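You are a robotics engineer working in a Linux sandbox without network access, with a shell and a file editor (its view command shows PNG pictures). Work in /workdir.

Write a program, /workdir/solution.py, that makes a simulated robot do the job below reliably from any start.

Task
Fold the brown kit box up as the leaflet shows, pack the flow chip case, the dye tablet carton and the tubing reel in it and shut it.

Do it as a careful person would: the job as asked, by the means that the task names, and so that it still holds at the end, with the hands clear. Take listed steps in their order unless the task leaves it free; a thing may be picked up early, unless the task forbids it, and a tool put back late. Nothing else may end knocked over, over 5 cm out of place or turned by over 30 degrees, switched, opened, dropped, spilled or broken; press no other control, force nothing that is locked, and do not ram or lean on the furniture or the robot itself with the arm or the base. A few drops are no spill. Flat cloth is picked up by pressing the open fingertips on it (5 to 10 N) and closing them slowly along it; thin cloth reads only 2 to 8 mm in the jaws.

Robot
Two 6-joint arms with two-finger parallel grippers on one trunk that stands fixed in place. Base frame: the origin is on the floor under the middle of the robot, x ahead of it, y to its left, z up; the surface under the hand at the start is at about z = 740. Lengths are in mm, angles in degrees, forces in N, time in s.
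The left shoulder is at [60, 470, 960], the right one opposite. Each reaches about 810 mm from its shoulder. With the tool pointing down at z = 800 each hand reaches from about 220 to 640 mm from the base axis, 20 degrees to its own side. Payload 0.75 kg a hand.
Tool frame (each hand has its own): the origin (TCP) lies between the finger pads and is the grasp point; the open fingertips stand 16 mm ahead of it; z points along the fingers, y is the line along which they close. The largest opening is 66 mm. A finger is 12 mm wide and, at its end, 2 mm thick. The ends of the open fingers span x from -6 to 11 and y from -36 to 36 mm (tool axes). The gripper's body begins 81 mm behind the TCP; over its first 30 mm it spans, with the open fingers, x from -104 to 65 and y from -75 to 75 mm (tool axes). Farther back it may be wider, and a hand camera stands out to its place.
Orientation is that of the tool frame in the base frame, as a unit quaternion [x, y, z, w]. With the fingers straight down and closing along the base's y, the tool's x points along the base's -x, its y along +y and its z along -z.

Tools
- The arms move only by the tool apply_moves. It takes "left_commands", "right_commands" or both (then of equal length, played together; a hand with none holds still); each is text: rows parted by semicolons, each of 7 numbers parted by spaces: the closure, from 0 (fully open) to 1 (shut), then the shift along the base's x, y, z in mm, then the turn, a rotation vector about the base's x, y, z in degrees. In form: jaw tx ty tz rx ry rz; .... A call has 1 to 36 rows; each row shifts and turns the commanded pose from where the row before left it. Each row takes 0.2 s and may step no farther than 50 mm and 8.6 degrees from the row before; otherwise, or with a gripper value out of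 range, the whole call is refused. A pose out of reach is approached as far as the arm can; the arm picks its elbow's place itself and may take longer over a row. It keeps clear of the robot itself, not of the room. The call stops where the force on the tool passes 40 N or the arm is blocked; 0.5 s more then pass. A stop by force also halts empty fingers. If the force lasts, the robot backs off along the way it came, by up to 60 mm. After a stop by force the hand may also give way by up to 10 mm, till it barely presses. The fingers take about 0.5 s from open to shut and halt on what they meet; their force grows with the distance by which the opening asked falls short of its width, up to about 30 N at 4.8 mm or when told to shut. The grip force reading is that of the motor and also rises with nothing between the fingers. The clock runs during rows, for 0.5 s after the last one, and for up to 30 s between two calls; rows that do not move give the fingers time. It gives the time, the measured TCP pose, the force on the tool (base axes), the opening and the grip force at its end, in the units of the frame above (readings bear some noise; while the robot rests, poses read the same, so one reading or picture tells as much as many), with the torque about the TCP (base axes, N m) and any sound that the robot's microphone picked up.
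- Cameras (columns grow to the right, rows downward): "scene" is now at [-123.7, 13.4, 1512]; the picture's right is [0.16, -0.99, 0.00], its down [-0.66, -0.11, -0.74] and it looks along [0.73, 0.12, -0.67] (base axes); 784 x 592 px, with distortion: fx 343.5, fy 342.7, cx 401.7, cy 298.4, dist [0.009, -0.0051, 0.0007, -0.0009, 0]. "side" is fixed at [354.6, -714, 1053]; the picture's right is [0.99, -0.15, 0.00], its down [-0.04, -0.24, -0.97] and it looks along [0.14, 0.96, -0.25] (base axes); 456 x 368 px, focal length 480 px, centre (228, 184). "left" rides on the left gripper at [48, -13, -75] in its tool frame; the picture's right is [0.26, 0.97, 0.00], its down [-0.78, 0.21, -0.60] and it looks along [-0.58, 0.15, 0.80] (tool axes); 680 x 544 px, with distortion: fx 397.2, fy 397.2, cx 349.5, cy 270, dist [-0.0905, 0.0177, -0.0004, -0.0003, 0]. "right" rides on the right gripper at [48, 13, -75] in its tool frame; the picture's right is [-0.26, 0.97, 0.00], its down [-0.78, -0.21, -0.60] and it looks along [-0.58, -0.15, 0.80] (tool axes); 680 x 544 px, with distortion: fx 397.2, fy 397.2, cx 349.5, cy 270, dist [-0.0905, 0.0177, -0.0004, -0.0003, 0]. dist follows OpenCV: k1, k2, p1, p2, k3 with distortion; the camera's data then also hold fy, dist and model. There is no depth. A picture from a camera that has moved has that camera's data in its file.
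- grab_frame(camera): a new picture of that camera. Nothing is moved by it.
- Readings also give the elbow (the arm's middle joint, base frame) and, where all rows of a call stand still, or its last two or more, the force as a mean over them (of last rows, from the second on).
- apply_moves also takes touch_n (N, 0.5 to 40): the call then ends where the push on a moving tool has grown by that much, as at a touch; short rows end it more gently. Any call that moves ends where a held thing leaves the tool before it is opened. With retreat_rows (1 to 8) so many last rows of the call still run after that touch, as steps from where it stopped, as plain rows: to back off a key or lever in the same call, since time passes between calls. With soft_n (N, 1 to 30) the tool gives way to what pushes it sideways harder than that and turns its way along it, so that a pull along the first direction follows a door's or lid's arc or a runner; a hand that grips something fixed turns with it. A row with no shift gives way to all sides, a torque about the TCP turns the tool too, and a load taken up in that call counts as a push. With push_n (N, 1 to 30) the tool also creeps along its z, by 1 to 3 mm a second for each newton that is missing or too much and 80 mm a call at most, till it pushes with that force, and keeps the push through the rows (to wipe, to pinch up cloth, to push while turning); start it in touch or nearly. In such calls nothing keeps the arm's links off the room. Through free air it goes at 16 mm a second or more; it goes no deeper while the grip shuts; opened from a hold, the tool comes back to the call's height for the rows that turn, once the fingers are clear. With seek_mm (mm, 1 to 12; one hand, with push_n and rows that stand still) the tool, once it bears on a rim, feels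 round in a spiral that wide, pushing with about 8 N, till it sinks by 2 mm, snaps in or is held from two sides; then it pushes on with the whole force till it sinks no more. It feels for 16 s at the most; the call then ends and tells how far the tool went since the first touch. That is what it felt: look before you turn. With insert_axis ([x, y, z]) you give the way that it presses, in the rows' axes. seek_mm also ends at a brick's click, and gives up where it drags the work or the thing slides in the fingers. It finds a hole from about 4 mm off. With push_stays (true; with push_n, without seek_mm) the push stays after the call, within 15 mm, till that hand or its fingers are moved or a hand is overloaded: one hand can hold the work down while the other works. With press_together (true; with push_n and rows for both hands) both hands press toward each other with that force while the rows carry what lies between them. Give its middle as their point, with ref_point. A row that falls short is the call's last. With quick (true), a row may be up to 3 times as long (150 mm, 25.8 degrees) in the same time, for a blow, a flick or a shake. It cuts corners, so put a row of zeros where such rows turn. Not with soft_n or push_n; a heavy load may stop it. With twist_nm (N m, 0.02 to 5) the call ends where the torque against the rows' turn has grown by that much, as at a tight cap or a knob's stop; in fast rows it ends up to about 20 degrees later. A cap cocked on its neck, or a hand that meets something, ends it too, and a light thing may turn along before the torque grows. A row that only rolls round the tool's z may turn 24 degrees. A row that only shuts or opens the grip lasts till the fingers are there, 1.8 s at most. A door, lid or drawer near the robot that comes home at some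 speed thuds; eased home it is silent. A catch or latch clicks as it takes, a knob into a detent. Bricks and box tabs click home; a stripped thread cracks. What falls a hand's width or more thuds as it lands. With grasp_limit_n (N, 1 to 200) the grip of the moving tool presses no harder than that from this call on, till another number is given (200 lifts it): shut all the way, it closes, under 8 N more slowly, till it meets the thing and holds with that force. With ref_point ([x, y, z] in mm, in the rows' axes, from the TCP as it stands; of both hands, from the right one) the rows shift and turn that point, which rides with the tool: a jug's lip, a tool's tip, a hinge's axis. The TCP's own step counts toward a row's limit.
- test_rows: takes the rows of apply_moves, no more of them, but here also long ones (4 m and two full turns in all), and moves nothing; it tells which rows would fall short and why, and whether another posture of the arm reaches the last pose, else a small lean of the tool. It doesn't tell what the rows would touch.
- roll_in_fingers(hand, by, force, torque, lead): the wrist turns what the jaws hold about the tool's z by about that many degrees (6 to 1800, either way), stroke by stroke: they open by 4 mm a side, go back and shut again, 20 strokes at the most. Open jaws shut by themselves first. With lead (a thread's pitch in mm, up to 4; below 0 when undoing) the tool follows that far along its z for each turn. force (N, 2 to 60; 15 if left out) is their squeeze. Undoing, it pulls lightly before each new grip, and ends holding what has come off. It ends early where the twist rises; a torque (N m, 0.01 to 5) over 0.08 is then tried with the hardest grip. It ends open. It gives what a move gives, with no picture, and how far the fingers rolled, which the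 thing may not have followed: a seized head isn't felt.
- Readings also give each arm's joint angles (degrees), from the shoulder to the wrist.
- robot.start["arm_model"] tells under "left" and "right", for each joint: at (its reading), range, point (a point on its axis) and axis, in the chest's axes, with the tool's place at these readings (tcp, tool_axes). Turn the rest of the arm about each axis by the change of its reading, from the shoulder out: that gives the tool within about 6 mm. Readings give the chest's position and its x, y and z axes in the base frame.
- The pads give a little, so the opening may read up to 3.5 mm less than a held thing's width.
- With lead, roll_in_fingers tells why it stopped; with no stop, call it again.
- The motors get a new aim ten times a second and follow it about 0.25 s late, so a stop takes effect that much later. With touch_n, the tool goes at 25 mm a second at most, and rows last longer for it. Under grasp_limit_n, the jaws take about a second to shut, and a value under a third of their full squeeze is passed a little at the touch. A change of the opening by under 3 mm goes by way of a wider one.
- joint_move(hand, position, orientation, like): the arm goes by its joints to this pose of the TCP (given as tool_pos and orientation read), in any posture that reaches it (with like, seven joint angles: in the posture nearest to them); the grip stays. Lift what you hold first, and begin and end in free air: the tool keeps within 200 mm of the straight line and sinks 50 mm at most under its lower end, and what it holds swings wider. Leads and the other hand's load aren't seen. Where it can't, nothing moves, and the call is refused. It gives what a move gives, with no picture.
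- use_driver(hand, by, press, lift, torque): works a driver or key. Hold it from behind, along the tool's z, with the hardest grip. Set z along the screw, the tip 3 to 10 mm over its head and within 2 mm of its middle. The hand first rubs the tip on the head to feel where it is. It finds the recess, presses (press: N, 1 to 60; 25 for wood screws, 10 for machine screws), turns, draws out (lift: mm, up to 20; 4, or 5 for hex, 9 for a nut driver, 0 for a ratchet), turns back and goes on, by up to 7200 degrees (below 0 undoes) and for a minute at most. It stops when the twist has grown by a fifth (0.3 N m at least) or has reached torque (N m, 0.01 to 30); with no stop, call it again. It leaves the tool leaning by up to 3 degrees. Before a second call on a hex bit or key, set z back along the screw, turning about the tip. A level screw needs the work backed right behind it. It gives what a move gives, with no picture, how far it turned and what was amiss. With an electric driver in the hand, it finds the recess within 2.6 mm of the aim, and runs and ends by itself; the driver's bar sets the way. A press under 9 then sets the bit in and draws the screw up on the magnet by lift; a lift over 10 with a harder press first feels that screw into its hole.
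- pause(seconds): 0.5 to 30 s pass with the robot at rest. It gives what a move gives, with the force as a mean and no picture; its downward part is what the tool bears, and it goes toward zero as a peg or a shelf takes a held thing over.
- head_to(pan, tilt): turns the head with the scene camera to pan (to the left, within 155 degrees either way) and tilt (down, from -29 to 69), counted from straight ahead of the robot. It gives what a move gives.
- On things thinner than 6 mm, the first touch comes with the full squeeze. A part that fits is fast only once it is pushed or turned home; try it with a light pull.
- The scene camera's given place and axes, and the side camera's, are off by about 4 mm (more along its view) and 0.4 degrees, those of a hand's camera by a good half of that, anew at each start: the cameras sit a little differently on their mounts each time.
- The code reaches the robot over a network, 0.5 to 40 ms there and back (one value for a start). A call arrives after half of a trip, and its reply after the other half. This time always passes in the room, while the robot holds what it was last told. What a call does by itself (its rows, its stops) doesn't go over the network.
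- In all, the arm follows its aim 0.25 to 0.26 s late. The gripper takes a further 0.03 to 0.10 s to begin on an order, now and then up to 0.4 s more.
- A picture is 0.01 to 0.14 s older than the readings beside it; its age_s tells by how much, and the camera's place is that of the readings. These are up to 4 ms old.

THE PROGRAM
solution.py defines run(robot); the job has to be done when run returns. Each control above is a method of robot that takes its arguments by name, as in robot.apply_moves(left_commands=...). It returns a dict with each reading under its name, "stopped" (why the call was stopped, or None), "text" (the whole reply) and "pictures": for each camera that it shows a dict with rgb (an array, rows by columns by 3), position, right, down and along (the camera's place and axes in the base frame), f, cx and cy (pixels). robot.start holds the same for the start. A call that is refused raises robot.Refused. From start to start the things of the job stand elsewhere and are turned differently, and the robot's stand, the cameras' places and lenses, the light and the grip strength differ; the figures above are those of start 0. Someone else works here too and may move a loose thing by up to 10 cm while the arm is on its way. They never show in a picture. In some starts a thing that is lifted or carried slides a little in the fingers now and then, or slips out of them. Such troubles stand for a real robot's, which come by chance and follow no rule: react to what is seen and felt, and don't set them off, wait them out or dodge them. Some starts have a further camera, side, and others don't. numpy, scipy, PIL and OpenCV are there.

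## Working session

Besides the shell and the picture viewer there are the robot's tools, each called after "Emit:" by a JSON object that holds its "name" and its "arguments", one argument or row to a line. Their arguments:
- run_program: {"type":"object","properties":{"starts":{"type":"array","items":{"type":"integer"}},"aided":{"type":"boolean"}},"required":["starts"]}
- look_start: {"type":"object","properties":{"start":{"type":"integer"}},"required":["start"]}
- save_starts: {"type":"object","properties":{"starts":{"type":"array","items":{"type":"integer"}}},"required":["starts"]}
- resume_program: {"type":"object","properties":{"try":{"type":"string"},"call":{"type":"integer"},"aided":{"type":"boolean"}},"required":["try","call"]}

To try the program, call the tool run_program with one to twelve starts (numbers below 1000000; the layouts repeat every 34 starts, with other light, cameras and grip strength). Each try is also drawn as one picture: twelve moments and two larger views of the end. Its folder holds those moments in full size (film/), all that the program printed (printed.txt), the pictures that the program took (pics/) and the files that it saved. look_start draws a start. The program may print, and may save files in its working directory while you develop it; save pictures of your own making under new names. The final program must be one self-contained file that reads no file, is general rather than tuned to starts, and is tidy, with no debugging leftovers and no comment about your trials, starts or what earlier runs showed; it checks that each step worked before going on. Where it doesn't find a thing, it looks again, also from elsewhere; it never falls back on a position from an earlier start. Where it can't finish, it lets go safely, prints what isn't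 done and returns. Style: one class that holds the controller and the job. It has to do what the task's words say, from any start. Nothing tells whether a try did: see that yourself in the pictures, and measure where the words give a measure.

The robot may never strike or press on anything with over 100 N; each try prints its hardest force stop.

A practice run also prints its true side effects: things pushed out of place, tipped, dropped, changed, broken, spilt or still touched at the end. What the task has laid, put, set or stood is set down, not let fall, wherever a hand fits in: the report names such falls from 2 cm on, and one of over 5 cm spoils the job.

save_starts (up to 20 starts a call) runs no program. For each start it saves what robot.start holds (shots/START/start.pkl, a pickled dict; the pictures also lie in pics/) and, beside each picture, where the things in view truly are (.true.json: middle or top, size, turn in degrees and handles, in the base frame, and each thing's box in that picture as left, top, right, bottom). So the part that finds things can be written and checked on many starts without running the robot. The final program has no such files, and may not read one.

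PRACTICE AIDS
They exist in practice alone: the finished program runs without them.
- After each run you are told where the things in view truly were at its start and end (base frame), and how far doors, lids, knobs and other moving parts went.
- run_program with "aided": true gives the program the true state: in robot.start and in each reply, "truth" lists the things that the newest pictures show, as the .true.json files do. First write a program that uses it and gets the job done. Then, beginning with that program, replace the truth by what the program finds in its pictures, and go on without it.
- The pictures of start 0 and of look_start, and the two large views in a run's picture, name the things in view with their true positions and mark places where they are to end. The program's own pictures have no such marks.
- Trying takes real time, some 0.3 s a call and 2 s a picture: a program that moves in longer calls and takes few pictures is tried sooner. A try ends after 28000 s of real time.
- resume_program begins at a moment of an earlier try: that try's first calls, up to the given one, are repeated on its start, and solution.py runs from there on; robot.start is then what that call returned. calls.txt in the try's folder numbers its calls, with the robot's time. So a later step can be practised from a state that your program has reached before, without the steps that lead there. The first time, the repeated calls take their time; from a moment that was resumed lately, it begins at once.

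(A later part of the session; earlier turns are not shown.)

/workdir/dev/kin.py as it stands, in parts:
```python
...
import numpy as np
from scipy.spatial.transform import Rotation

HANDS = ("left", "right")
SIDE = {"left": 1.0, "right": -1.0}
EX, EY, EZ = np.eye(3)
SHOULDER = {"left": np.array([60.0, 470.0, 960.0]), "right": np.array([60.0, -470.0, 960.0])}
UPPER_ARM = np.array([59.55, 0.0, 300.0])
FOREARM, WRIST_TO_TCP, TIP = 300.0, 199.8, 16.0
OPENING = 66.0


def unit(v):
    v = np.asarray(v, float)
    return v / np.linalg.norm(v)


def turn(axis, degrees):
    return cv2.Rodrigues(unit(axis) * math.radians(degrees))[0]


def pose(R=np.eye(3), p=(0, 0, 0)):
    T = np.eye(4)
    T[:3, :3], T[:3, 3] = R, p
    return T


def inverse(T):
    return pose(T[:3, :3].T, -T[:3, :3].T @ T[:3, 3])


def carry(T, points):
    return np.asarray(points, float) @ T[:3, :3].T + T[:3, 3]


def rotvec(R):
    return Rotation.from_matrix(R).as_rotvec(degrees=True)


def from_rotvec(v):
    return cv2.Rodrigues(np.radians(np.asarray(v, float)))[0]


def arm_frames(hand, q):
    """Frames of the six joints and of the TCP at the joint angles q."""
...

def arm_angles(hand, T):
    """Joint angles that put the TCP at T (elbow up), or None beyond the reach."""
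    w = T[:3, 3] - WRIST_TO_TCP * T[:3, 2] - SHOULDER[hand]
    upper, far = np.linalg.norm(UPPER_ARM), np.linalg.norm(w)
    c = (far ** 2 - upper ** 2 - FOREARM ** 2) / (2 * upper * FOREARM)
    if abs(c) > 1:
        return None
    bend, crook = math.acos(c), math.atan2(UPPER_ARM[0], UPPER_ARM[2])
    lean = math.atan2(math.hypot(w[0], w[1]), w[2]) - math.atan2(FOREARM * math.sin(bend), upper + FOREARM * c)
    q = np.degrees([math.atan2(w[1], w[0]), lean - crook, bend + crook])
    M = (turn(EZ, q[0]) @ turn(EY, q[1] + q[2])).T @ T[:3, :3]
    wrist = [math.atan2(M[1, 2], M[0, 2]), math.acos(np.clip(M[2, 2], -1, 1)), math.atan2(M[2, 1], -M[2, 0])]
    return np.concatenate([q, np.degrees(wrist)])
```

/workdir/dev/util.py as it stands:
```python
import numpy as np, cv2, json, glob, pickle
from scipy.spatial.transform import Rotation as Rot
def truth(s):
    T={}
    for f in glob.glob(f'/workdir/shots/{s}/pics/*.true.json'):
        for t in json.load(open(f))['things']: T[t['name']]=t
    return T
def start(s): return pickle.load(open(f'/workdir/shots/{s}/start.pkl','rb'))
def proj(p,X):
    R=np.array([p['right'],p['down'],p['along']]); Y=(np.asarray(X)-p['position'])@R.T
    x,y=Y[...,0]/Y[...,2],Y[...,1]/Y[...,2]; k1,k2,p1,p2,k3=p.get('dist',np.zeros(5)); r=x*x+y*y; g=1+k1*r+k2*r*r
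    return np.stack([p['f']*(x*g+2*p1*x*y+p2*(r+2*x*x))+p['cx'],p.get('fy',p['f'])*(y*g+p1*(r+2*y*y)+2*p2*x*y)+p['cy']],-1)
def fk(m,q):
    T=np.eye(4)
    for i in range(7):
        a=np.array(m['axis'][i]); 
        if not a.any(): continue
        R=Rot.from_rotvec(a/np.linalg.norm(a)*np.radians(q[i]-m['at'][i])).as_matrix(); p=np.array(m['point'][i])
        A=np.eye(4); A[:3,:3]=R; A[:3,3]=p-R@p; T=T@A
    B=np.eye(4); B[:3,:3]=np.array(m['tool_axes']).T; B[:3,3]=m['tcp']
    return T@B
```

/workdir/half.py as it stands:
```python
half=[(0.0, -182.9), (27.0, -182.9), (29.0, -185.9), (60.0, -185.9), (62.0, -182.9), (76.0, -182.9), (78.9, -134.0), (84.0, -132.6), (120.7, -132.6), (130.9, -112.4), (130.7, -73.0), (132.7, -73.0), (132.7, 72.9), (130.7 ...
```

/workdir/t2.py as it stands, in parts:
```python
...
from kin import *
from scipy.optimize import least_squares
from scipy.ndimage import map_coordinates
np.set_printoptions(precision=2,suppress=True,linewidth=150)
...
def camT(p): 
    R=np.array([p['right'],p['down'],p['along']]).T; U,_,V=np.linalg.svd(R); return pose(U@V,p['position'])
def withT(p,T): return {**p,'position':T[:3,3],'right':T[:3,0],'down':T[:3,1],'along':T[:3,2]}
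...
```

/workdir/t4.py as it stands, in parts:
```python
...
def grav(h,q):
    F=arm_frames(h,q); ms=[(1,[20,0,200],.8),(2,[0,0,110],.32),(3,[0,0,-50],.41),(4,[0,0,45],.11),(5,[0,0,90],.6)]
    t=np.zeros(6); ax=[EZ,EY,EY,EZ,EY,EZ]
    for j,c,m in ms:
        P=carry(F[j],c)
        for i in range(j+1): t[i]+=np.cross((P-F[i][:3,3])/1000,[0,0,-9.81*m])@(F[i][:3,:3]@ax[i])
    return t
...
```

```bash
cd /workdir; df -h . | tail -1; python3 - <<'E'
s=open('dev/kin.py').read()
i=s.index('def arm_angles')
s=s[:i]+'''def arm_angles(hand, T, like=(0, 0, 0, 0, 90, 0)):
    """Joint angles that put the TCP at T, in the posture nearest to like; None beyond the reach."""
    w = T[:3, 3] - WRIST_TO_TCP * T[:3, 2] - SHOULDER[hand]
    upper, far = np.linalg.norm(UPPER_ARM), np.linalg.norm(w)
    c = (far ** 2 - upper ** 2 - FOREARM ** 2) / (2 * upper * FOREARM)
    if abs(c) > 1:
        return None
    bend, crook = math.acos(c), math.atan2(UPPER_ARM[0], UPPER_ARM[2])
    lean = math.atan2(math.hypot(w[0], w[1]), w[2]) - math.atan2(FOREARM * math.sin(bend), upper + FOREARM * c)
    q = np.degrees([math.atan2(w[1], w[0]), lean - crook, bend + crook])
    M = (turn(EZ, q[0]) @ turn(EY, q[1] + q[2])).T @ T[:3, :3]
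    wrist = np.degrees([math.atan2(M[1, 2], M[0, 2]), math.acos(np.clip(M[2, 2], -1, 1)),
                        math.atan2(M[2, 1], -M[2, 0])])
    flipped = wrap(wrist * [1, -1, 1] + [180, 0, 180])
    return np.concatenate([q, min(wrist, flipped, key=lambda a: np.abs(a[:2] - like[3:5]) @ [1, 2])])


def wrap(degrees):
    return (np.asarray(degrees, float) + 180) % 360 - 180


def facing(along, closing):
    """Tool axes with the fingers pointing along and closing as nearly as can be along closing."""
    z = unit(along)
    x = unit(np.cross(closing, z))
    return np.column_stack([x, np.cross(z, x), z])


def project(cam, points):
    """Pixels and depths of points in a camera's picture."""
    P = carry(inverse(cam["T"]), points)
    depth = np.maximum(P[..., 2], 1e-3)
    x, y = np.clip(P[..., 0] / depth, -1.6, 1.6), np.clip(P[..., 1] / depth, -1.6, 1.6)
    k1, k2, p1, p2, _ = cam["dist"]
    r = x * x + y * y
    g = 1 + k1 * r + k2 * r * r
    u = x * g + 2 * p1 * x * y + p2 * (r + 2 * x * x)
    v = y * g + p1 * (r + 2 * y * y) + 2 * p2 * x * y
    return np.stack([cam["f"] * u + cam["cx"], cam["fy"] * v + cam["cy"]], -1)


def on_level(cam, pixels, z):
    """Where the rays through these pixels meet the level plane at the height z."""
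    K = np.array([[cam["f"], 0, cam["cx"]], [0, cam["fy"], cam["cy"]], [0, 0, 1]])
    xy = cv2.undistortPoints(np.asarray(pixels, float).reshape(-1, 1, 2), K, cam["dist"]).reshape(-1, 2)
    rays = np.column_stack([xy, np.ones(len(xy))]) @ cam["T"][:3, :3].T
    return cam["T"][:3, 3] + rays * ((z - cam["T"][2, 3]) / rays[:, 2:])


def nudged(T, x):
    """T shifted by x[:3] and turned by x[3:], both in its own axes."""
    return T @ pose(from_rotvec(x[3:6]), x[:3])


def difference(A, B):
    """The nudge that takes A to B."""
    D = inverse(A) @ B
    return np.concatenate([D[:3, 3], rotvec(D[:3, :3])])
'''
s=s.replace("from scipy.spatial","from scipy.optimize import least_squares\nfrom scipy.spatial").replace("OPENING = 66.0","""OPENING = 66.0
DOWN = np.diag([-1.0, 1.0, -1.0])
JOINT_RANGE = np.array([[-170, -100, 20, -170, -100, -171], [170, 68, 170, 170, 123, 171]])
TABLE_Z, CARD = 740.0, 3.0
OUTLINE = [(0, -182.9), (27, -182.9), (29, -185.9), (60, -185.9), (62, -182.9), (76, -182.9), (78.9, -134),
           (84, -132.7), (120.7, -132.7), (130.8, -112.5), (130.8, -73), (132.7, -73), (132.7, 73), (130.8, 73),
           (130.8, 112.6), (120.7, 132.8), (84, 132.8), (78.3, 134.2), (92.9, 140.6), (106.4, 156.1),
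           (120.2, 181.8), (120.2, 248.5), (78.9, 264.8), (79, 270.5), (72.8, 270.7), (60.6, 314.7), (0, 314.7)]
OUTLINE = np.array(OUTLINE + [(-u, v) for u, v in OUTLINE[-2:0:-1]], float)""").replace("Pixels and depths of","Pixels of")
open('dev/kin.py','w').write(s)
E
cat > dev/ctl.py <<'E'


class KitPacker:
    """Controller of the two arms, and the job."""

    def __init__(self, robot):
        self.robot = robot
        self.reply = robot.start
        self.offset = {h: np.zeros(6) for h in HANDS}
        self.slack = {h: np.array([0.35, 0.7, 0.55, 0.1, 0.2, 0.1]) for h in HANDS}
        self.way = {h: np.zeros(6) for h in HANDS}
        self.mount = {h: np.zeros(6) for h in HANDS + ("scene",)}
        self.command, self.aim, self.posture = {}, {}, {}
        for hand in HANDS:
            self.take_over(hand, self.reply[hand + "_opening"])
        self.box = np.eye(4)

    # ------------------------------------------------------------------ arms

    def read_pose(self, hand):
        return pose(Rotation.from_quat(self.reply[hand + "_orientation"]).as_matrix(), self.reply[hand + "_tool_pos"])

    def read_angles(self, hand):
        s = -SIDE[hand]
        told = np.delete(self.reply[hand + "_joint angles"], 2) * [s, 1, 1, s, 1, s]
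        finer = arm_angles(hand, self.read_pose(hand), told)
        return finer if finer is not None and np.abs(finer - told).max() < 2 else told

    def tip(self, hand):
        """The calibrated frame midway between the ends of the fingers."""
        return arm_frames(hand, self.read_angles(hand) + self.offset[hand])[-1] @ pose(p=TIP * EZ)

    def take_over(self, hand, opening):
        """Go on from where the hand is."""
        T = self.tip(hand)
        self.command[hand], self.posture[hand] = self.read_pose(hand), self.read_angles(hand)
        self.aim[hand] = (T[:3, 3], T[:3, :3], opening)
        self.way[hand] = np.zeros(6)

    def solve(self, hand, p, R, like=None):
        """Motor angles that put the fingers' ends at p, or None."""
        like = (0, 0, 0, 0, 90, 0) if like is None else like + self.offset[hand]
        q = arm_angles(hand, pose(R, p - TIP * R[:, 2]), like)
        if q is None:
            return None
        q = q - self.offset[hand]
        return q if np.all(q > JOINT_RANGE[0]) and np.all(q < JOINT_RANGE[1]) else None

    @staticmethod
    def lean_and_twist(hand, p, R):
        """An orientation as a lean from the plumb line and a twist counted from the arm's heading."""
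        axis = np.cross(-EZ, R[:, 2])
        lean = axis * math.degrees(math.atan2(np.linalg.norm(axis), -R[2, 2])) / max(np.linalg.norm(axis), 1e-9)
        upright = from_rotvec(-lean) @ R @ DOWN
        wrist = p - (WRIST_TO_TCP + TIP) * R[:, 2] - SHOULDER[hand]
        heading = math.degrees(math.atan2(wrist[1], wrist[0]))
        return np.append(lean[:2], heading + wrap(math.degrees(math.atan2(upright[1, 0], upright[0, 0])) - heading))

    def steps(self, paths, pace):
        """Cut the hands' paths into rows of at most pace mm that are played together."""
        rows = {h: [] for h in paths}
        for k in range(max(map(len, paths.values()))):
            ends, count = {}, 1
            for hand, path in paths.items():
                whole = [self.aim[hand]] + list(path)
                a, b = (np.concatenate([p, self.lean_and_twist(hand, p, R), [opening]])
                        for p, R, opening in (whole[min(k, len(path))], whole[min(k + 1, len(path))]))
                ends[hand] = a, b
                count = max(count, np.linalg.norm((b - a)[:3]) / pace, abs(b - a)[6] / 22,
                            np.linalg.norm((b - a)[3:6]) / min(6.5, 1 + pace / 2))
            count = math.ceil(count - 1e-6)
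            for hand, (a, b) in ends.items():
                for x in np.linspace(a, b, count + 1)[1:]:
                    rows[hand].append((x[:3], from_rotvec([x[3], x[4], 0]) @ turn(EZ, x[5]) @ DOWN, x[6]))
        return rows

    def move(self, paths, pace=30):
        """Lead the hands through their waypoints (place of the fingers' ends, tool axes, opening).

        Each motor is aimed beyond its goal by the slack that its friction takes up."""
        plans = {}
        for hand, rows in self.steps(paths, pace).items():
            q, way, plans[hand] = self.posture[hand], self.way[hand], []
            for p, R, opening in rows:
                goal = self.solve(hand, p, R, q)
                if goal is None:
                    raise RuntimeError(f"the {hand} hand cannot reach {np.round(p)}")
                q, way = goal, np.clip(way + (goal - q) / 0.05, -1, 1)
                plans[hand].append((arm_frames(hand, q + way * self.slack[hand])[-1], (p, R, opening), q, way))
        for first in range(0, max(map(len, plans.values())), 36):
            texts = {}
            for hand, plan in plans.items():
                lines = []
                for T, aim, q, way in plan[first:first + 36]:
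                    before = self.command[hand]
                    row = np.round([1 - np.clip(aim[2], 0, OPENING) / OPENING, *(T[:3, 3] - before[:3, 3]),
                                    *rotvec(T[:3, :3] @ before[:3, :3].T)], 3)
                    row[4:] *= min(1, 8.5 / max(np.linalg.norm(row[4:]), 1e-9))
                    lines.append(" ".join(f"{v:.3f}" for v in row))
                    self.command[hand] = pose(from_rotvec(row[4:]) @ before[:3, :3], before[:3, 3] + row[1:4])
                    self.aim[hand], self.posture[hand], self.way[hand] = aim, q, way
                texts[hand + "_commands"] = "; ".join(lines)
            self.reply = self.robot.apply_moves(**texts)
            if self.reply["stopped"] or "out of reach" in self.reply["text"]:
                for hand in plans:
                    self.take_over(hand, self.aim[hand][2])
                raise RuntimeError("a move ended early: " + (self.reply["stopped"] or " ".join(
                    line for line in self.reply["text"].splitlines() if "out of reach" in line)))

    def park_pose(self, hand):
        return np.array([370.0, SIDE[hand] * 420, 1000]), DOWN, OPENING

    def anchor(self, hand):
        """Give the hand, in free air, an absolute command, so that later rows count from a known pose."""
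        p, R, _ = self.aim[hand]
        T = arm_frames(hand, self.solve(hand, p, R, self.posture[hand]))[-1]
        self.reply = self.robot.joint_move(hand=hand, position=T[:3, 3].tolist(),
                                           orientation=Rotation.from_matrix(T[:3, :3]).as_quat().tolist())
        self.command[hand], self.way[hand] = T, np.zeros(6)
E
cat > dev/vis.py <<'E'

    # ------------------------------------------------------------------ cameras

    def look(self, name):
        """A new picture, with its camera's calibrated pose as T."""
        cam = dict(self.robot.grab_frame(camera=name)["pictures"][name], name=name)
        U, _, V = np.linalg.svd(np.column_stack([cam["right"], cam["down"], cam["along"]]))
        cam["given"] = pose(U @ V, cam["position"])
        cam.setdefault("fy", cam["f"])
        cam["dist"] = np.asarray(cam.get("dist", np.zeros(5)), float)
        if name in HANDS:
            cam["angles"] = self.read_angles(name)
            cam["given"] = inverse(self.read_pose(name)) @ cam["given"]
        cam["T"] = self.camera_pose(cam, self.offset.get(name), self.mount.get(name, np.zeros(6)))
        return self.prepare(cam)

    @staticmethod
    def prepare(cam):
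        """Add the smoothed picture, its warmth (red less blue) and the mask of what is not the black robot."""
        cam["smooth"] = cv2.GaussianBlur(cam["rgb"].astype(np.float32), (0, 0), 0.8)
        cam["warmth"] = cam["smooth"][..., 0] - cam["smooth"][..., 2]
        light = cam["smooth"].max(-1)
        bright = (light > 0.5 * np.percentile(light, 75)).astype(np.uint8)
        bright = cv2.morphologyEx(bright, cv2.MORPH_CLOSE, np.ones((9, 9)))
        cam["free"] = cv2.erode(bright, np.ones((7, 7)), borderValue=0)
        return cam

    @staticmethod
    def camera_pose(cam, offset, mount):
        carrier = arm_frames(cam["name"], cam["angles"] + offset)[-1] if cam["name"] in HANDS else np.eye(4)
        return nudged(carrier @ cam["given"], mount)

    @staticmethod
    def sample(image, pixels):
        pixels = pixels.astype(np.float32)
        return cv2.remap(image, pixels[..., 0], pixels[..., 1], cv2.INTER_LINEAR, borderValue=0)

    def outline_matches(self, cam, box, reach):
        """Points of the flat blank's outline, the card edges found near them and the normals, in pixels."""
        points, outward = [], []
        for a, b in zip(OUTLINE, np.roll(OUTLINE, -1, 0)):
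            d = unit(b - a)
            for t in np.arange(3, np.linalg.norm(b - a) - 2.9, 4):
                points.append([*(a + d * t), CARD])
                outward.append([d[1], -d[0], 0])
        points, outward = np.array(points), np.array(outward)
        at = project(cam, carry(box, points))
        tangent = project(cam, carry(box, points + np.cross(EZ, outward))) - at
        normal = tangent[:, ::-1] * [-1, 1] / (np.linalg.norm(tangent, axis=1, keepdims=True) + 1e-9)
        shifts = np.arange(-reach - 2, reach + 2.01, 0.5)
        line = at[:, None] + shifts[:, None] * normal[:, None]
        warmth, free = self.sample(cam["warmth"], line), self.sample(cam["free"], line)
        drop = (warmth[:, :-4] - warmth[:, 4:]) * free[:, 2:-2]
        k = drop[:, 1:-1].argmax(1) + 1
        a, b, c = (drop[np.arange(len(k)), k + i] for i in (-1, 0, 1))
        shift = shifts[k + 2] + 0.25 * (a - c) / np.minimum(a - 2 * b + c, -1e-6)
        good = (b > 12) & (a <= b) & (c <= b) & (a > 0) & (c > 0)
        return points[good], (at + shift[:, None] * normal)[good], normal[good]

    def fit_camera(self, cam, reaches):
        """Move the camera till the blank's outline fits; gives the matches that then agree."""
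        for reach in reaches:
            points, found, normal = self.outline_matches(cam, self.box, reach)
            if len(points) < 40:
                return None

            def misses(x):
                return ((project({**cam, "T": nudged(cam["T"], x)}, carry(self.box, points)) - found) * normal).sum(1)

            x = least_squares(lambda x: np.append(misses(x), x * 0.15), np.zeros(6), loss="cauchy",
                              f_scale=reach / 6, max_nfev=20).x
            agree = np.abs(misses(x)) < 0.6
            cam = {**cam, "T": nudged(cam["T"], x)}
        return (points[agree], found[agree], normal[agree]) if agree.mean() > 0.75 and agree.sum() > 70 else None

    def adjust(self, views):
        """Fit the joints' offsets, the cameras' mounts and the blank's place to all the views of the blank."""
        box = self.box

        def split(x):
            return (dict(zip(HANDS, x[:12].reshape(2, 6))), dict(zip(HANDS + ("scene",), x[12:30].reshape(3, 6))),
                    nudged(box, [x[30], x[31], 0, 0, 0, x[32]]))

        spread = np.array([3.0] * 12 + ([2.0] * 3 + [0.25] * 3) * 2 + [5.0] * 3 + [0.4] * 3 + [20.0] * 3)

        def misses(x):
            offset, mount, blank = split(x)
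            parts = [x / spread]
            for cam, (points, found, normal) in views:
                T = self.camera_pose(cam, offset.get(cam["name"]), mount[cam["name"]])
                parts.append(((project({**cam, "T": T}, carry(blank, points)) - found) * normal).sum(1) / 2)
            return np.concatenate(parts)

        start = np.concatenate([*(self.offset[h] for h in HANDS), *(self.mount[c] for c in HANDS + ("scene",)),
                                np.zeros(3)])
        fit = least_squares(misses, start, loss="soft_l1", max_nfev=15)
        self.offset, self.mount, self.box = split(fit.x)
        return 2 * np.sqrt(np.mean(fit.fun[len(spread):] ** 2))

    def viewpoint(self, hand, target, R, distance):
        """The waypoint from which the hand's camera has the target just beyond the fingertips."""
        eye, gaze = R @ [48, -13 * SIDE[hand], -75 - TIP], R @ unit([-0.42, 0.11 * SIDE[hand], 0.9])
        return target - distance * gaze - eye, R, OPENING

    def calibrate(self):
        """Look at the flat blank from several postures to learn where the fingers truly are."""
        scene = self.look("scene")
        views = [(scene, self.fit_camera(scene, (8, 4, 2)))]
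        for hand in HANDS:
            s, lags = SIDE[hand], []
            ends = carry(self.box, [(0, -60, 0), (0, 190, 0)])
            target = ends[np.argmax(s * ends[:, 1])]
            for twist, lean_x, lean_y, distance in ((-30, 0, 0, 300), (20, 15, 0, 240), (90, 0, 30, 230),
                                                    (70, -15, 5, 300), (150, 20, 25, 230), (190, 15, 5, 290)):
                R = turn(EY, -lean_x) @ turn(EX, -s * lean_y) @ turn(EZ, -s * twist) @ DOWN
                p = self.viewpoint(hand, target, R, distance)[0]
                p[0] = np.clip(p[0], 310, 470)
                while self.solve(hand, p + unit(p - SHOULDER[hand]) * 30, R) is None:
                    p -= 10 * unit((p - SHOULDER[hand]) * [1, 1, 0])
                before = self.posture[hand]
                self.move({hand: [(p, R, OPENING)] * 3})
                q = self.read_angles(hand)
                lags.append(np.where(np.abs(self.way[hand]) > 0.99, (arm_angles(hand, self.command[hand], q) - q) * self.way[hand], np.nan))
                self.note('lag',hand,self.way[hand],lags[-1])
                cam = self.look(hand)
                matches = self.fit_camera(cam, (45, 30, 15, 8, 4, 3))
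                if matches:
                    views.append((cam, matches))
                    e = self.adjust(views)
                    self.note('cal',hand,len(matches[0]),e,self.offset[hand],self.mount[hand])
                    T = arm_frames(hand, self.posture[hand] + self.offset[hand])[-1] @ pose(p=TIP * EZ)
                    self.aim[hand] = (T[:3, 3], T[:3, :3], OPENING)
            self.slack[hand] = np.clip(np.nanmedian(lags + [self.slack[hand]], 0), 0, 1.5)
            self.move({hand: [self.park_pose(hand)]}, 45)
E
cat > dev/dbg.py <<'E'


np.set_printoptions(precision=2, suppress=True, linewidth=200)
SHORT = {'right side':'side+','left side':'side-','right front ear':'fear+','left front ear':'fear-','right back ear':'bear+','left back ear':'bear-','front wall':'front','wall top':'top','inner wall':'inner','back wall':'back','lid':'lid','lid flap':'flap','right lid wing':'wing+','left lid wing':'wing-'}
class Spy:
    def __init__(self, robot):
        self.r = robot; self.start = robot.start; self.n = 0; self.log = []; self.truth = {}; self.npic = 0
        self.eat(robot.start)
    def eat(self, r):
        self.fresh = [t['name'] for t in r.get('truth', [])]
        for t in r.get('truth', []): self.truth[t['name']] = t
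    def __getattr__(self, k):
        def f(**kw):
            self.n += 1
            r = getattr(self.r, k)(**kw); self.eat(r)
            self.log.append((k, kw, {a: b for a, b in r.items() if a != 'pictures'}))
            for l in r['text'].splitlines():
                if 'sound' in l or 'heard' in l or 'microphone' in l: OUT.write('[%d] %s\n' % (self.n, l))
            return r
        return f
OUT = open('notes.txt', 'w')
class Dev(KitPacker):
    def __init__(self, robot):
        super().__init__(Spy(robot)); self.robot.Refused = robot.Refused; self.shots = []
    def note(self, *a):
        OUT.write('[%d] ' % self.robot.n + ' '.join('%.2f' % x if isinstance(x, float) else str(x) for x in a) + '\n'); OUT.flush()
    def true_box(self):
        b = self.robot.truth['brown kit box']; return pose(turn(EZ, b['yaw']), [*b['centre'][:2], TABLE_Z])
    def true_angles(self):
        return {SHORT[k[14:]]: t['now'] for k, t in self.robot.truth.items() if k[14:] in SHORT and k in self.robot.fresh}
    def tell(self, tag, hand=None):
        s = ''
        if 'brown kit box' in self.robot.truth:
            b = self.robot.truth['brown kit box']
            s = 'box %d %d %d y%d t%d ' % (*b['centre'], b['yaw'], b['tilt']) + ' '.join('%s=%d' % kv for kv in sorted(self.true_angles().items()) if abs(kv[1]) > .6)
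        if hand:
            s += ' | tip %s err %s F %s' % (carry(inverse(self.box), self.tip(hand)[:3, 3]).round(1), ((self.tip(hand)[:3, 3] - self.aim[hand][0]) @ self.box[:3, :3]).round(1), (np.array(self.reply[hand + '_force']) @ self.box[:3, :3]).round(1))
        self.note(tag, s)
    def state(self):
        return pickle.loads(pickle.dumps({k: v for k, v in self.__dict__.items() if k not in ('robot', 'shots', 'reply')}))
    def look(self, name):
        cam = super().look(name)
        self.shots.append(dict({k: v for k, v in cam.items() if not (isinstance(v, np.ndarray) and v.size > 100)}, n=self.robot.n, state=self.state(), reply={k: v for k, v in self.reply.items() if k != 'pictures'}, truth={k: self.robot.truth[k] for k in self.robot.fresh}))
        return cam
    def mark(self, tag):
        pickle.dump(self.state(), open('state_%s.pkl' % tag, 'wb')); self.tell('MARK ' + tag)
    def restore(self, blob, n):
        self.__dict__.update(pickle.loads(blob)); self.robot.n = n
    def finish(self):
        pickle.dump((self.shots, self.robot.log), open('log.pkl', 'wb'))
def run(robot):
    d = Dev(robot)
    try:
        if RESUME: d.restore(*RESUME)
        experiment(d)
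    except Exception:
        import traceback; d.note(traceback.format_exc()[-900:]); print('EXCEPTION')
    d.finish()
E
cat > build.py <<'E'
import sys,re,os
# build.py experiment.py [rundir tag]
src=''.join(open('dev/'+f).read() for f in ('kin.py','ctl.py','vis.py','job.py','dbg.py') if os.path.exists('dev/'+f))+open(sys.argv[1]).read()
if len(sys.argv)>2:
    n=int(re.findall(r'\[(\d+)\] MARK %s '%re.escape(sys.argv[3]),open(f'runs/{sys.argv[2]}/notes.txt').read())[-1])
    src+='\nRESUME=(%r,%d)\n'%(open(f'runs/{sys.argv[2]}/state_{sys.argv[3]}.pkl','rb').read(),n); print('call',n)
else: src+='\nRESUME=None\n'
open('solution.py','w').write(src); compile(src,'s','exec')
E
cat > e3.py <<'E'
def experiment(d):
    d.box=d.true_box()
    d.move({h:[d.park_pose(h)] for h in HANDS},45)
    for h in HANDS: d.anchor(h); d.note(d.reply['text'][-300:], d.tip(h)[:3,3]-d.aim[h][0])
    d.reply=d.robot.head_to(pan=0,tilt=55)
    d.calibrate()
    d.note(d.box,d.true_box(),d.slack,d.mount)
    d.look('scene'); d.mark('cal')
E
python3 build.py e3.py
```

```text
/dev/vda        252G  1.8G   80G   3% /
```

Emit:
{"name": "run_program", "arguments": {
  "starts": [2],
  "aided": true
}}

```text
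start 2: the program ran to its end; ended at 46 s after 26 calls; force stops 0; side effects: none; picture: runs/007_start2/film.png
truly, at the start (base frame, mm): brown kit box middle [409.0, 7.0, 741.0], turned -174.0 degrees; flow chip case middle [539.0, 295.0, 749.0], turned 75.0 degrees; brown kit box inside top [409.0, 6.0, 743.0], turned -174.0 degrees; dye tablet carton middle [351.0, 259.0, 749.0], turned 76.0 degrees; tubing reel middle [324.0, -370.0, 749.0], turned -8.0 degrees; brown kit box right back ear middle [312.0, -105.0, 741.0], turned to 0.0 degrees (shut 90.0, open 0.0); brown kit box right lid wing middle [333.0, -204.0, 741.0], turned to 0.0 degrees (shut 90.0, open 0.0); brown kit box back wall middle [419.0, -95.0, 741.0], turned to -0.0 degrees (shut 90.0, open 0.0); brown kit box lid middle [429.0, -191.0, 741.0], turned to 0.0 degrees (shut 90.0, open 0.0); brown kit box right side middle [302.0, -4.0, 741.0], turned to -0.0 degrees (shut 90.0, open 0.0); brown kit box inner wall middle [393.0, 166.0, 741.0], turned to -0.0 degrees (shut 90.0, open 0.0); brown kit box lid flap middle [438.0, -283.0, 741.0], turned to 0.0 degrees (shut 90.0, open 0.0); brown kit box wall top middle [395.0, 138.0, 741.0], turned to -0.0 degrees (shut 90.0, open 0.0); brown kit box left back ear middle [525.0, -83.0, 741.0], turned to 0.0 degrees (shut 90.0, open 0.0); brown kit box left lid wing middle [525.0, -185.0, 741.0], turned to 0.0 degrees (shut 90.0, open 0.0); brown kit box front wall middle [398.0, 109.0, 741.0], turned to -0.0 degrees (shut 90.0, open 0.0)
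truly, at the end (base frame, mm): brown kit box middle [409.0, 7.0, 741.0], turned -174.0 degrees; flow chip case middle [539.0, 295.0, 749.0], turned 75.0 degrees; brown kit box inside top [409.0, 6.0, 743.0], turned -174.0 degrees; dye tablet carton middle [351.0, 259.0, 749.0], turned 76.0 degrees; tubing reel middle [324.0, -370.0, 749.0], turned -8.0 degrees; brown kit box lid flap middle [438.0, -283.0, 741.0], turned to 0.0 degrees (shut 90.0, open 0.0); brown kit box lid middle [429.0, -191.0, 741.0], turned to 0.0 degrees (shut 90.0, open 0.0); brown kit box right lid wing middle [333.0, -204.0, 741.0], turned to 0.0 degrees (shut 90.0, open 0.0); brown kit box left lid wing middle [525.0, -185.0, 741.0], turned to 0.0 degrees (shut 90.0, open 0.0); brown kit box back wall middle [419.0, -95.0, 741.0], turned to -0.0 degrees (shut 90.0, open 0.0); brown kit box right back ear middle [312.0, -105.0, 741.0], turned to 0.0 degrees (shut 90.0, open 0.0); brown kit box left back ear middle [525.0, -83.0, 741.0], turned to 0.0 degrees (shut 90.0, open 0.0); brown kit box right side middle [302.0, -4.0, 741.0], turned to -0.0 degrees (shut 90.0, open 0.0); brown kit box left side middle [515.0, 18.0, 741.0], turned to -0.0 degrees (shut 90.0, open 0.0); brown kit box inner wall middle [393.0, 166.0, 741.0], turned to -0.0 degrees (shut 90.0, open 0.0); brown kit box wall top middle [395.0, 138.0, 741.0], turned to -0.0 degrees (shut 90.0, open 0.0)
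truly, parts that move: brown kit box right back ear turns from 90 (shut) to 0 (open) degrees: 0 at the start, 0 to 0 on the way, 0 at the end; brown kit box right lid wing turns from 90 (shut) to 0 (open) degrees: 0 at the start, 0 to 0 on the way, 0 at the end; brown kit box back wall turns from 90 (shut) to 0 (open) degrees: -0 at the start, -0 to -0 on the way, -0 at the end; brown kit box lid turns from 90 (shut) to 0 (open) degrees: 0 at the start, 0 to 0 on the way, 0 at the end; brown kit box right side turns from 90 (shut) to 0 (open) degrees: -0 at the start, -0 to -0 on the way, -0 at the end; brown kit box inner wall turns from 90 (shut) to 0 (open) degrees: -0 at the start, -0 to -0 on the way, -0 at the end; brown kit box lid flap turns from 90 (shut) to 0 (open) degrees: 0 at the start, 0 to 0 on the way, 0 at the end; brown kit box wall top turns from 90 (shut) to 0 (open) degrees: -0 at the start, -0 to -0 on the way, -0 at the end
EXCEPTION
```

```bash
cd /workdir; R=$(ls -d runs/* | tail -1); cat $R/notes.txt; tail -2 $R/calls.txt
```

```text
[2] rist_torque: [-0.01, 0.0, -0.03]
right_opening: 66.1
right_finger_force: 0.0
right_joint angles: [8.4, -7.6, 0.0, 107.2, 0.9, 81.2, 8.7]
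right_elbow: [79.1, -466.8, 1264.9]
chest position: [0.0, 0.0, 959.9]
chest axes: [[1.0, 0.0, 0.0], [0.0, 1.0, 0.0], [0.0, 0.0, 1.0]]
head pan, tilt: [-11.8, 61.4] [-1.46 -0.74 -3.1 ]
[3] wrist_torque: [0.02, 0.03, 0.03]
right_opening: 66.1
right_finger_force: 0.0
right_joint angles: [8.8, -7.6, 0.0, 107.4, 0.2, 80.6, 8.7]
right_elbow: [79.1, -466.8, 1264.9]
chest position: [0.0, 0.0, 959.9]
chest axes: [[1.0, 0.0, 0.0], [0.0, 1.0, 0.0], [0.0, 0.0, 1.0]]
head pan, tilt: [-11.8, 61.4] [-0.4  -1.27 -1.9 ]
[6] lag left [-1.  1. -1.  0.  1. -1.] [ 0.26 -0.65  0.43   nan -0.31  0.34]
[7] cal left 112 0.15 [ 1.86 -0.05  0.02 -3.88  0.94  0.53] [-0.09  0.1  -0.02  0.02  0.01  0.01]
[8] lag left [-1. -1.  1.  1. -1.  1.] [ 0.28  1.79 -0.26  0.13  0.04  0.34]
[9] cal left 119 0.16 [ 1.35  0.62 -1.49 -4.06  1.99 -0.27] [ 0.85  0.71  2.02  0.03 -0.06 -0.06]
[10] lag left [ 1.  1.  1. -1.  1.  1.] [ 0.1  -0.39 -0.08 -0.04  0.05 -0.06]
[11] cal left 256 0.20 [ 1.06 -0.44 -0.1  -4.16  1.69 -0.67] [-0.34 -0.24  4.52 -0.11 -0.09 -0.06]
[12] lag left [-1.  1. -1.  1.  1. -1.] [ 0.28 -0.63  0.92  0.24  0.31  0.51]
[13] cal left 242 0.22 [ 1.14 -0.25 -0.25 -4.12  1.74 -0.58] [ 0.06  0.27  3.79 -0.14 -0.11 -0.08]
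[14] lag left [-1.  1.  1. -1. -1.  1.] [ 0.21 -0.17 -0.19  0.93  0.09  1.26]
[15] cal left 220 0.29 [ 1.03 -0.29 -0.21 -4.1   1.66 -0.7 ] [ 0.14  0.3   4.13 -0.16 -0.1  -0.07]
[16] lag left [-1.  1. -1.  1.  1.  1.] [ 0.19 -0.15  1.15  0.33 -0.16  0.38]
[17] cal left 107 0.30 [ 1.04 -0.26 -0.26 -4.1   1.69 -0.68] [ 0.08  0.32  4.1  -0.16 -0.1  -0.08]
[19] lag right [ 1.  1. -1. -0.  1.  1.] [ 0.34 -0.18  1.48   nan  0.52  0.73]
[20] cal right 117 0.29 [-0.87 -1.46  2.49  1.64 -1.58 -3.03] [-0.43  0.04  0.23  0.02  0.02  0.01]
[21] lag right [ 1. -1.  1. -1. -1. -1.] [ 0.13  1.46 -0.49  0.18 -0.38  0.37]
[22] cal right 124 0.28 [-0.55 -1.17  1.59  1.91 -1.18 -2.89] [-1.22  2.53  4.43 -0.13 -0.05 -0.04]
[23] lag right [-1.  1. -1.  1.  1. -1.] [ 0.04 -0.63  0.63  0.19  0.11 -0.21]
[24] cal right 225 0.30 [-0.79  0.29 -0.34  1.7  -0.43 -3.41] [-3.09  2.67  2.49 -0.1   0.33  0.21]
[25] lag right [ 1.  1. -1. -1.  1.  1.] [ 0.49 -0.53  1.18 -0.04  0.58  0.66]
[26] cal right 221 0.37 [-0.64  0.31 -0.35  1.64 -0.33 -3.09] [-1.73  2.03  1.7  -0.17  0.07  0.07]
[26] Traceback (most recent call last):
  File "solution.py", line 433, in run
    experiment(d)
    ~~~~~~~~~~^^^
  File "solution.py", line 442, in experiment
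    d.calibrate()
    ~~~~~~~~~~~^^
  File "solution.py", line 365, in calibrate
    self.move({hand: [(p, R, OPENING)] * 3})
    ~~~~~~~~~^^^^^^^^^^^^^^^^^^^^^^^^^^^^^^^
  File "solution.py", line 212, in move
    raise RuntimeError(f"the {hand} hand cannot reach {np.round(p)}")
RuntimeError: the right hand cannot reach [ 426. -267.  837.]

25 46.1 s apply_moves
26 46.2 s grab_frame
```

```bash
cd /workdir; cat > t6.py <<'E'
from t2 import *
from t4 import grav
shots,log=pickle.load(open('runs/007_start2/log.pkl','rb'))
rd=lambda r,h: pose(Rotation.from_quat(r[h+'_orientation']).as_matrix(),r[h+'_tool_pos'])
for k,kw,r in log[:4]: print(k,r['time_s'],r['left_tool_pos'],r['left_force'],r['right_tool_pos'],r['right_force'],kw if k=='joint_move' else '')
for c in shots:
    h=c['name']
    if h in HANDS:
        C=c['state']['command'][h]; T=rd(c['reply'],h); print(h,T[:3,3],(T[:3,3]-C[:3,3]).round(1),rotvec(T[:3,:3]@C[:3,:3].T).round(1),c['state']['way'][h],c['reply'][h+'_force'],c['given'][:3,3])
res=pickle.load(open('fit.pkl','rb'))
for S in (2,8):
  for H in HANDS:
    D=[];prev=None
    for s,h,C,r,T0,T,n,e,sd in res:
        if s!=S or h!=H: continue
        if prev is not None:
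            t=.9; A=pose(from_rotvec(t*rotvec(C[:3,:3]@prev[:3,:3].T))@prev[:3,:3],prev[:3,3]*(1-t)+t*C[:3,3])
            q=arm_angles(h,C); D.append((C,rd(r,h),q,np.clip((q-arm_angles(h,A))/.5,-1,1),grav(h,q)))
        prev=C
    def err(x):
        o=[]
        for C,T,q,w,g in D:
            P=arm_frames(H,q-w*x[:6]+g*x[6:12])[-1]
            o.append(np.r_[P[:3,3]+x[12:15]-T[:3,3],3*(rotvec(P[:3,:3]@T[:3,:3].T)+x[15:18])])
        return np.array(o)
    r=least_squares(lambda x:np.r_[err(x).ravel(),x*.1],np.zeros(18),loss='soft_l1'); print(S,H,r.x.reshape(3,6),np.sqrt((err(r.x)**2).mean(0)))
E
python3 t6.py
```

```text
apply_moves 2.0 [368.7, 417.1, 1017.3] [2.8, 0.0, 0.0] [369.0, -421.6, 1015.0] [2.4, 0.3, -0.4] 
joint_move 2.8 [368.7, 419.2, 1012.9] [-0.1, -0.2, -0.3] [368.8, -421.3, 1015.6] [1.1, 0.8, 0.0] {'hand': 'left', 'position': [370.0, 420.0, 1016.0000000000002], 'orientation': [-4.950079305591238e-18, 1.0, 2.597155676727507e-17, -1.5270185145094115e-16]}
joint_move 3.5 [368.7, 419.2, 1012.8] [-0.5, -0.7, 0.4] [369.7, -421.3, 1014.1] [-0.1, -0.9, 1.4] {'hand': 'right', 'position': [370.0, -420.0, 1016.0000000000002], 'orientation': [4.950079305591238e-18, 1.0, -2.597155676727507e-17, -1.5270185145094115e-16]}
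head_to 4.7 [368.7, 419.3, 1012.7] [0.6, -0.1, 0.3] [369.7, -421.5, 1013.9] [0.6, -0.3, 1.2] 
left [343.8  11.9 923.1] [ 1.   4.2 -8.4] [ 1.3  0.6 -0.1] [-1.  1. -1.  0.  1. -1.] [-2.1, 3.4, -0.9] [ 48.   -12.53 -75.31]
left [308.4  69.  852.4] [ -0.3   5.5 -16.1] [1.7 1.  0.7] [-1. -1.  1.  1. -1.  1.] [1.6, -3.2, -0.3] [ 48.38 -12.88 -75.22]
left [377.5 184.2 813.1] [-1.7  0.2 -3.2] [ 0.2  0.3 -0.1] [ 1.  1.  1. -1.  1.  1.] [0.5, -0.9, 0.6] [ 47.57 -13.08 -74.74]
left [411.6 152.5 913.7] [-1.7  3.3 -9.5] [ 0.5  1.1 -0.1] [-1.  1. -1.  1.  1. -1.] [-3.2, 2.5, -0.8] [ 47.39 -13.02 -74.61]
left [394.3 155.1 838. ] [ 0.   3.1 -2.7] [0.4 0.4 0.6] [-1.  1.  1. -1. -1.  1.] [0.3, -1.1, 1.7] [ 47.34 -12.68 -75.04]
left [429.5  87.9 926.2] [-3.3  5.2 -8.6] [0.8 1.2 0.7] [-1.  1. -1.  1.  1.  1.] [-3.1, 3.3, 0.0] [ 47.32 -12.15 -74.95]
right [ 362.8 -132.6  923.6] [-1.4 -6.3 -8.8] [-0.9  0.7  0.4] [ 1.  1. -1. -0.  1.  1.] [-1.1, -2.8, -0.6] [ 48.48  13.65 -75.2 ]
right [ 333.8 -186.4  854.4] [ -2.7  -3.9 -12.3] [-1.   1.1 -0.5] [ 1. -1.  1. -1. -1. -1.] [1.7, 2.7, -1.4] [ 47.03  13.68 -75.18]
right [ 408.3 -294.5  817.8] [-5.7 -1.5 -6.9] [-0.4  1.   0.3] [-1.  1. -1.  1.  1. -1.] [-2.1, -0.7, 1.4] [ 46.53  12.39 -74.49]
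right [ 422.7 -273.1  922.1] [-2.  -5.  -9.3] [-0.4  1.   0.1] [ 1.  1. -1. -1.  1.  1.] [-3.0, -1.8, 0.4] [ 46.51  13.18 -75.45]
2 left [[ 0.17  0.78  0.39 -0.12  0.07  0.32]
 [ 0.    0.13  0.31  2.99  1.93  0.  ]
 [ 2.46 -1.58  6.55 -0.82 -0.    0.26]] [1.91 1.7  3.15 1.44 2.19 1.09]
2 right [[ 0.19  0.52  0.37  0.11 -0.    0.2 ]
 [-0.    0.11  0.16  0.53  1.28 -0.  ]
 [ 2.23 -1.07  7.33  0.67  0.83 -0.37]] [0.69 1.58 1.56 1.8  2.89 0.88]
8 left [[ 0.18  0.76  0.4  -0.1   0.26  0.35]
 [-0.    0.16  0.19  2.48 -0.87 -0.  ]
 [-0.3  -1.01  7.39 -0.76  0.71  0.2 ]] [1.33 0.9  2.93 1.64 1.61 0.65]
8 right [[ 0.12  0.54  0.37  0.    0.2   0.2 ]
 [-0.    0.13  0.2   1.2   0.69  0.  ]
 [-0.99 -1.24 10.34  0.85  0.06 -0.46]] [1.3  1.21 1.87 1.46 2.88 0.89]
```

```bash
cd /workdir; cat > t7.py <<'E'
from t2 import *
from t4 import grav
rd=lambda r,h: pose(Rotation.from_quat(r[h+'_orientation']).as_matrix(),r[h+'_tool_pos'])
def jac(h,q):
    F=arm_frames(h,q); ax=[F[i][:3,:3]@a for i,a in enumerate([EZ,EY,EY,EZ,EY,EZ])]
    return np.array([np.r_[np.cross(a,(F[-1][:3,3]-F[i][:3,3])/1000),a] for i,a in enumerate(ax)]).T
res=pickle.load(open('fit.pkl','rb'))
sets={(S,H):[(C,r) for s,h,C,r,*_ in res if s==S and h==H] for S in (2,8) for H in HANDS}
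shots,log=pickle.load(open('runs/007_start2/log.pkl','rb'))
for H in HANDS: sets['anch',H]=[(c['state']['command'][H],c['reply']) for c in shots if c['name'] in (H,'scene')]
sets[26,'right']=[(C,r) for tag,h,C,r in pickle.load(open('runs/006_start26/log.pkl','rb'))[:-3]]
for (S,H),L in sets.items():
    D=[]
    for C,r in L:
        T=rd(r,H); q=arm_angles(H,T); D.append((C,q,-jac(H,q).T@np.r_[r[H+'_force'],r[H+'_wrist_torque']],grav(H,q)))
    def err(x):
        o=[]
        for C,q,tau,g in D:
            P=arm_frames(H,q+x[:6]*(tau-x[6]*g))[-1]
            o.append(np.r_[P[:3,3]-x[7:10]-C[:3,3],3*(rotvec(P[:3,:3]@C[:3,:3].T)-C[:3,:3]@x[10:13])])
        return np.array(o)
    x0=np.r_[.4,.216,.25,.73,1.55,2,.5,np.zeros(6)]
    r=least_squares(lambda x:np.r_[err(x).ravel(),(x-x0)*np.r_[[1]*7,[.1]*6]],x0,loss='soft_l1'); print(S,H,r.x,np.sqrt((err(r.x)**2).mean(0)))
    print('    |tau| 85%',np.percentile(abs(np.array([d[2] for d in D])),85,axis=0))
E
python3 t7.py
```

```text
2 left [ 0.44  0.    0.11  0.2  -0.19  3.06  4.07  3.81 -2.08  3.4   0.6  -0.89 -0.21] [2.47 1.69 5.76 1.45 1.09 1.07]
    |tau| 85% [0.41 0.49 1.14 0.15 0.84 0.05]
2 right [ 0.05  0.    0.11  0.38 -0.03  2.23  3.5   4.75  1.15  5.66 -1.16 -0.68  0.08] [1.45 1.82 3.47 0.96 0.99 0.84]
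    |tau| 85% [0.32 0.55 1.08 0.15 0.69 0.03]
8 left [ 0.04  0.03  0.08  0.38 -0.25  3.11  3.77  0.57 -1.49  2.58  1.03 -0.42 -0.02] [1.41 1.54 5.87 0.87 0.68 0.71]
    |tau| 85% [0.53 0.56 1.18 0.12 0.83 0.06]
8 right [ 0.16  0.02  0.23  0.73 -0.05  3.45  1.54  1.2  -0.13  9.02 -1.04 -0.94  0.09] [1.52 1.23 2.68 0.86 1.13 1.04]
    |tau| 85% [0.34 0.36 0.96 0.15 0.67 0.05]
anch left [-0.34  0.06  0.21  0.81 -0.16  2.23  1.08  1.59  0.39  1.27 -0.07 -0.07 -0.04] [0.75 1.48 4.55 1.16 0.94 0.99]
    |tau| 85% [0.17 0.61 1.19 0.11 0.76 0.06]
anch right [ 0.23  0.34 -0.04  0.99  0.15  2.13  0.62 -1.95 -2.96  0.12 -0.1   0.02 -0.03] [0.77 1.6  2.36 0.71 0.67 0.81]
    |tau| 85% [0.31 0.3  0.89 0.17 0.63 0.04]
26 right [ 0.12  0.23 -0.04  0.87  0.49 -0.31 -0.12 -5.99 -0.98  2.85 -0.66  0.8  -0.09] [1.97 1.82 3.38 0.53 1.54 0.28]
    |tau| 85% [0.34 0.68 0.92 0.13 0.6  0.05]
```

```bash
cd /workdir; cat > t8.py <<'E'
from t2 import *
# finger tip corners from all start pictures (mount errors average out)
for h,sg in (('left',1),('right',-1)):
    acc=[]
    for s in range(34):
        S=start(s); p=S['pictures'][h]; T=inverse(pose(Rotation.from_quat(S[h+'_orientation']).as_matrix(),S[h+'_tool_pos']))@camT(p)
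        xs,zs=np.meshgrid(np.arange(-20,25,.125),np.arange(-15,25,.125)); row=[]
        for y in (-33,33):
            uv=proj(withT(p,T),np.stack([xs,xs*0+y,zs],-1)).astype(np.float32); row.append(cv2.remap((p['rgb'].max(-1)>85).astype(np.float32),uv[...,0],uv[...,1],1))
        acc.append(np.hstack(row))
    m=np.mean(acc,0)<.5
    for k in (0,1):
        mm=m[:,k*360:(k+1)*360]; zmax=np.where(mm[:,130:230].any(1))[0].max()
        print(h,k,'zmax',zs[zmax,0],[(z,xs[0][mm[int((z+15)*8)]][[0,-1]]) for z in (-5,5,10,14,15) if mm[int((z+15)*8)].any()])
# plate
S=start(0); p=S['pictures']['side']; c={**p,'T':camT(p),'fy':p['f'],'dist':np.zeros(5)}
for z in (820,833): print(z,on_level(c,[(135/1.5,219/1.5),(0,385/1.5)],z))
for z in (770,780,790,800): print(z,on_level(c,[(135/1.5,258/1.5),(0,468/1.5)],z))
E
python3 t8.py
```

```text
left 0 zmax 15.5 [(-5, array([-3.62, 16.25])), (5, array([-2.75, 12.75])), (10, array([-2.25, 10.62])), (14, array([-1.88,  7.75])), (15, array([-1.  ,  4.62]))]
left 1 zmax 16.625 [(-5, array([-6.  , 15.12])), (5, array([-4.12, 12.12])), (10, array([-2.88, 10.62])), (14, array([-1.88,  8.  ])), (15, array([-1.12,  7.5 ]))]
right 0 zmax 16.75 [(-5, array([-5.88, 14.88])), (5, array([-3.88, 11.75])), (10, array([-2.88, 10.25])), (14, array([-2.  ,  8.62])), (15, array([-1.5 ,  7.62]))]
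right 1 zmax 14.125 [(-5, array([-1.5 , 16.12])), (5, array([-0.62, 12.  ])), (10, array([0.25, 9.5 ])), (14, array([2.5 , 2.88]))]
820 [[ 166.5   677.92  820.  ]
 [ 158.5  -127.69  820.  ]]
833 [[ 176.99  600.26  833.  ]
 [ 169.44 -160.4   833.  ]]
770 [[ 177.3   562.57  770.  ]
 [ 166.64 -174.86  770.  ]]
780 [[ 183.57  517.46  780.  ]
 [ 173.28 -193.91  780.  ]]
790 [[ 189.83  472.35  790.  ]
 [ 179.92 -212.96  790.  ]]
800 [[ 196.1   427.24  800.  ]
 [ 186.56 -232.01  800.  ]]
```

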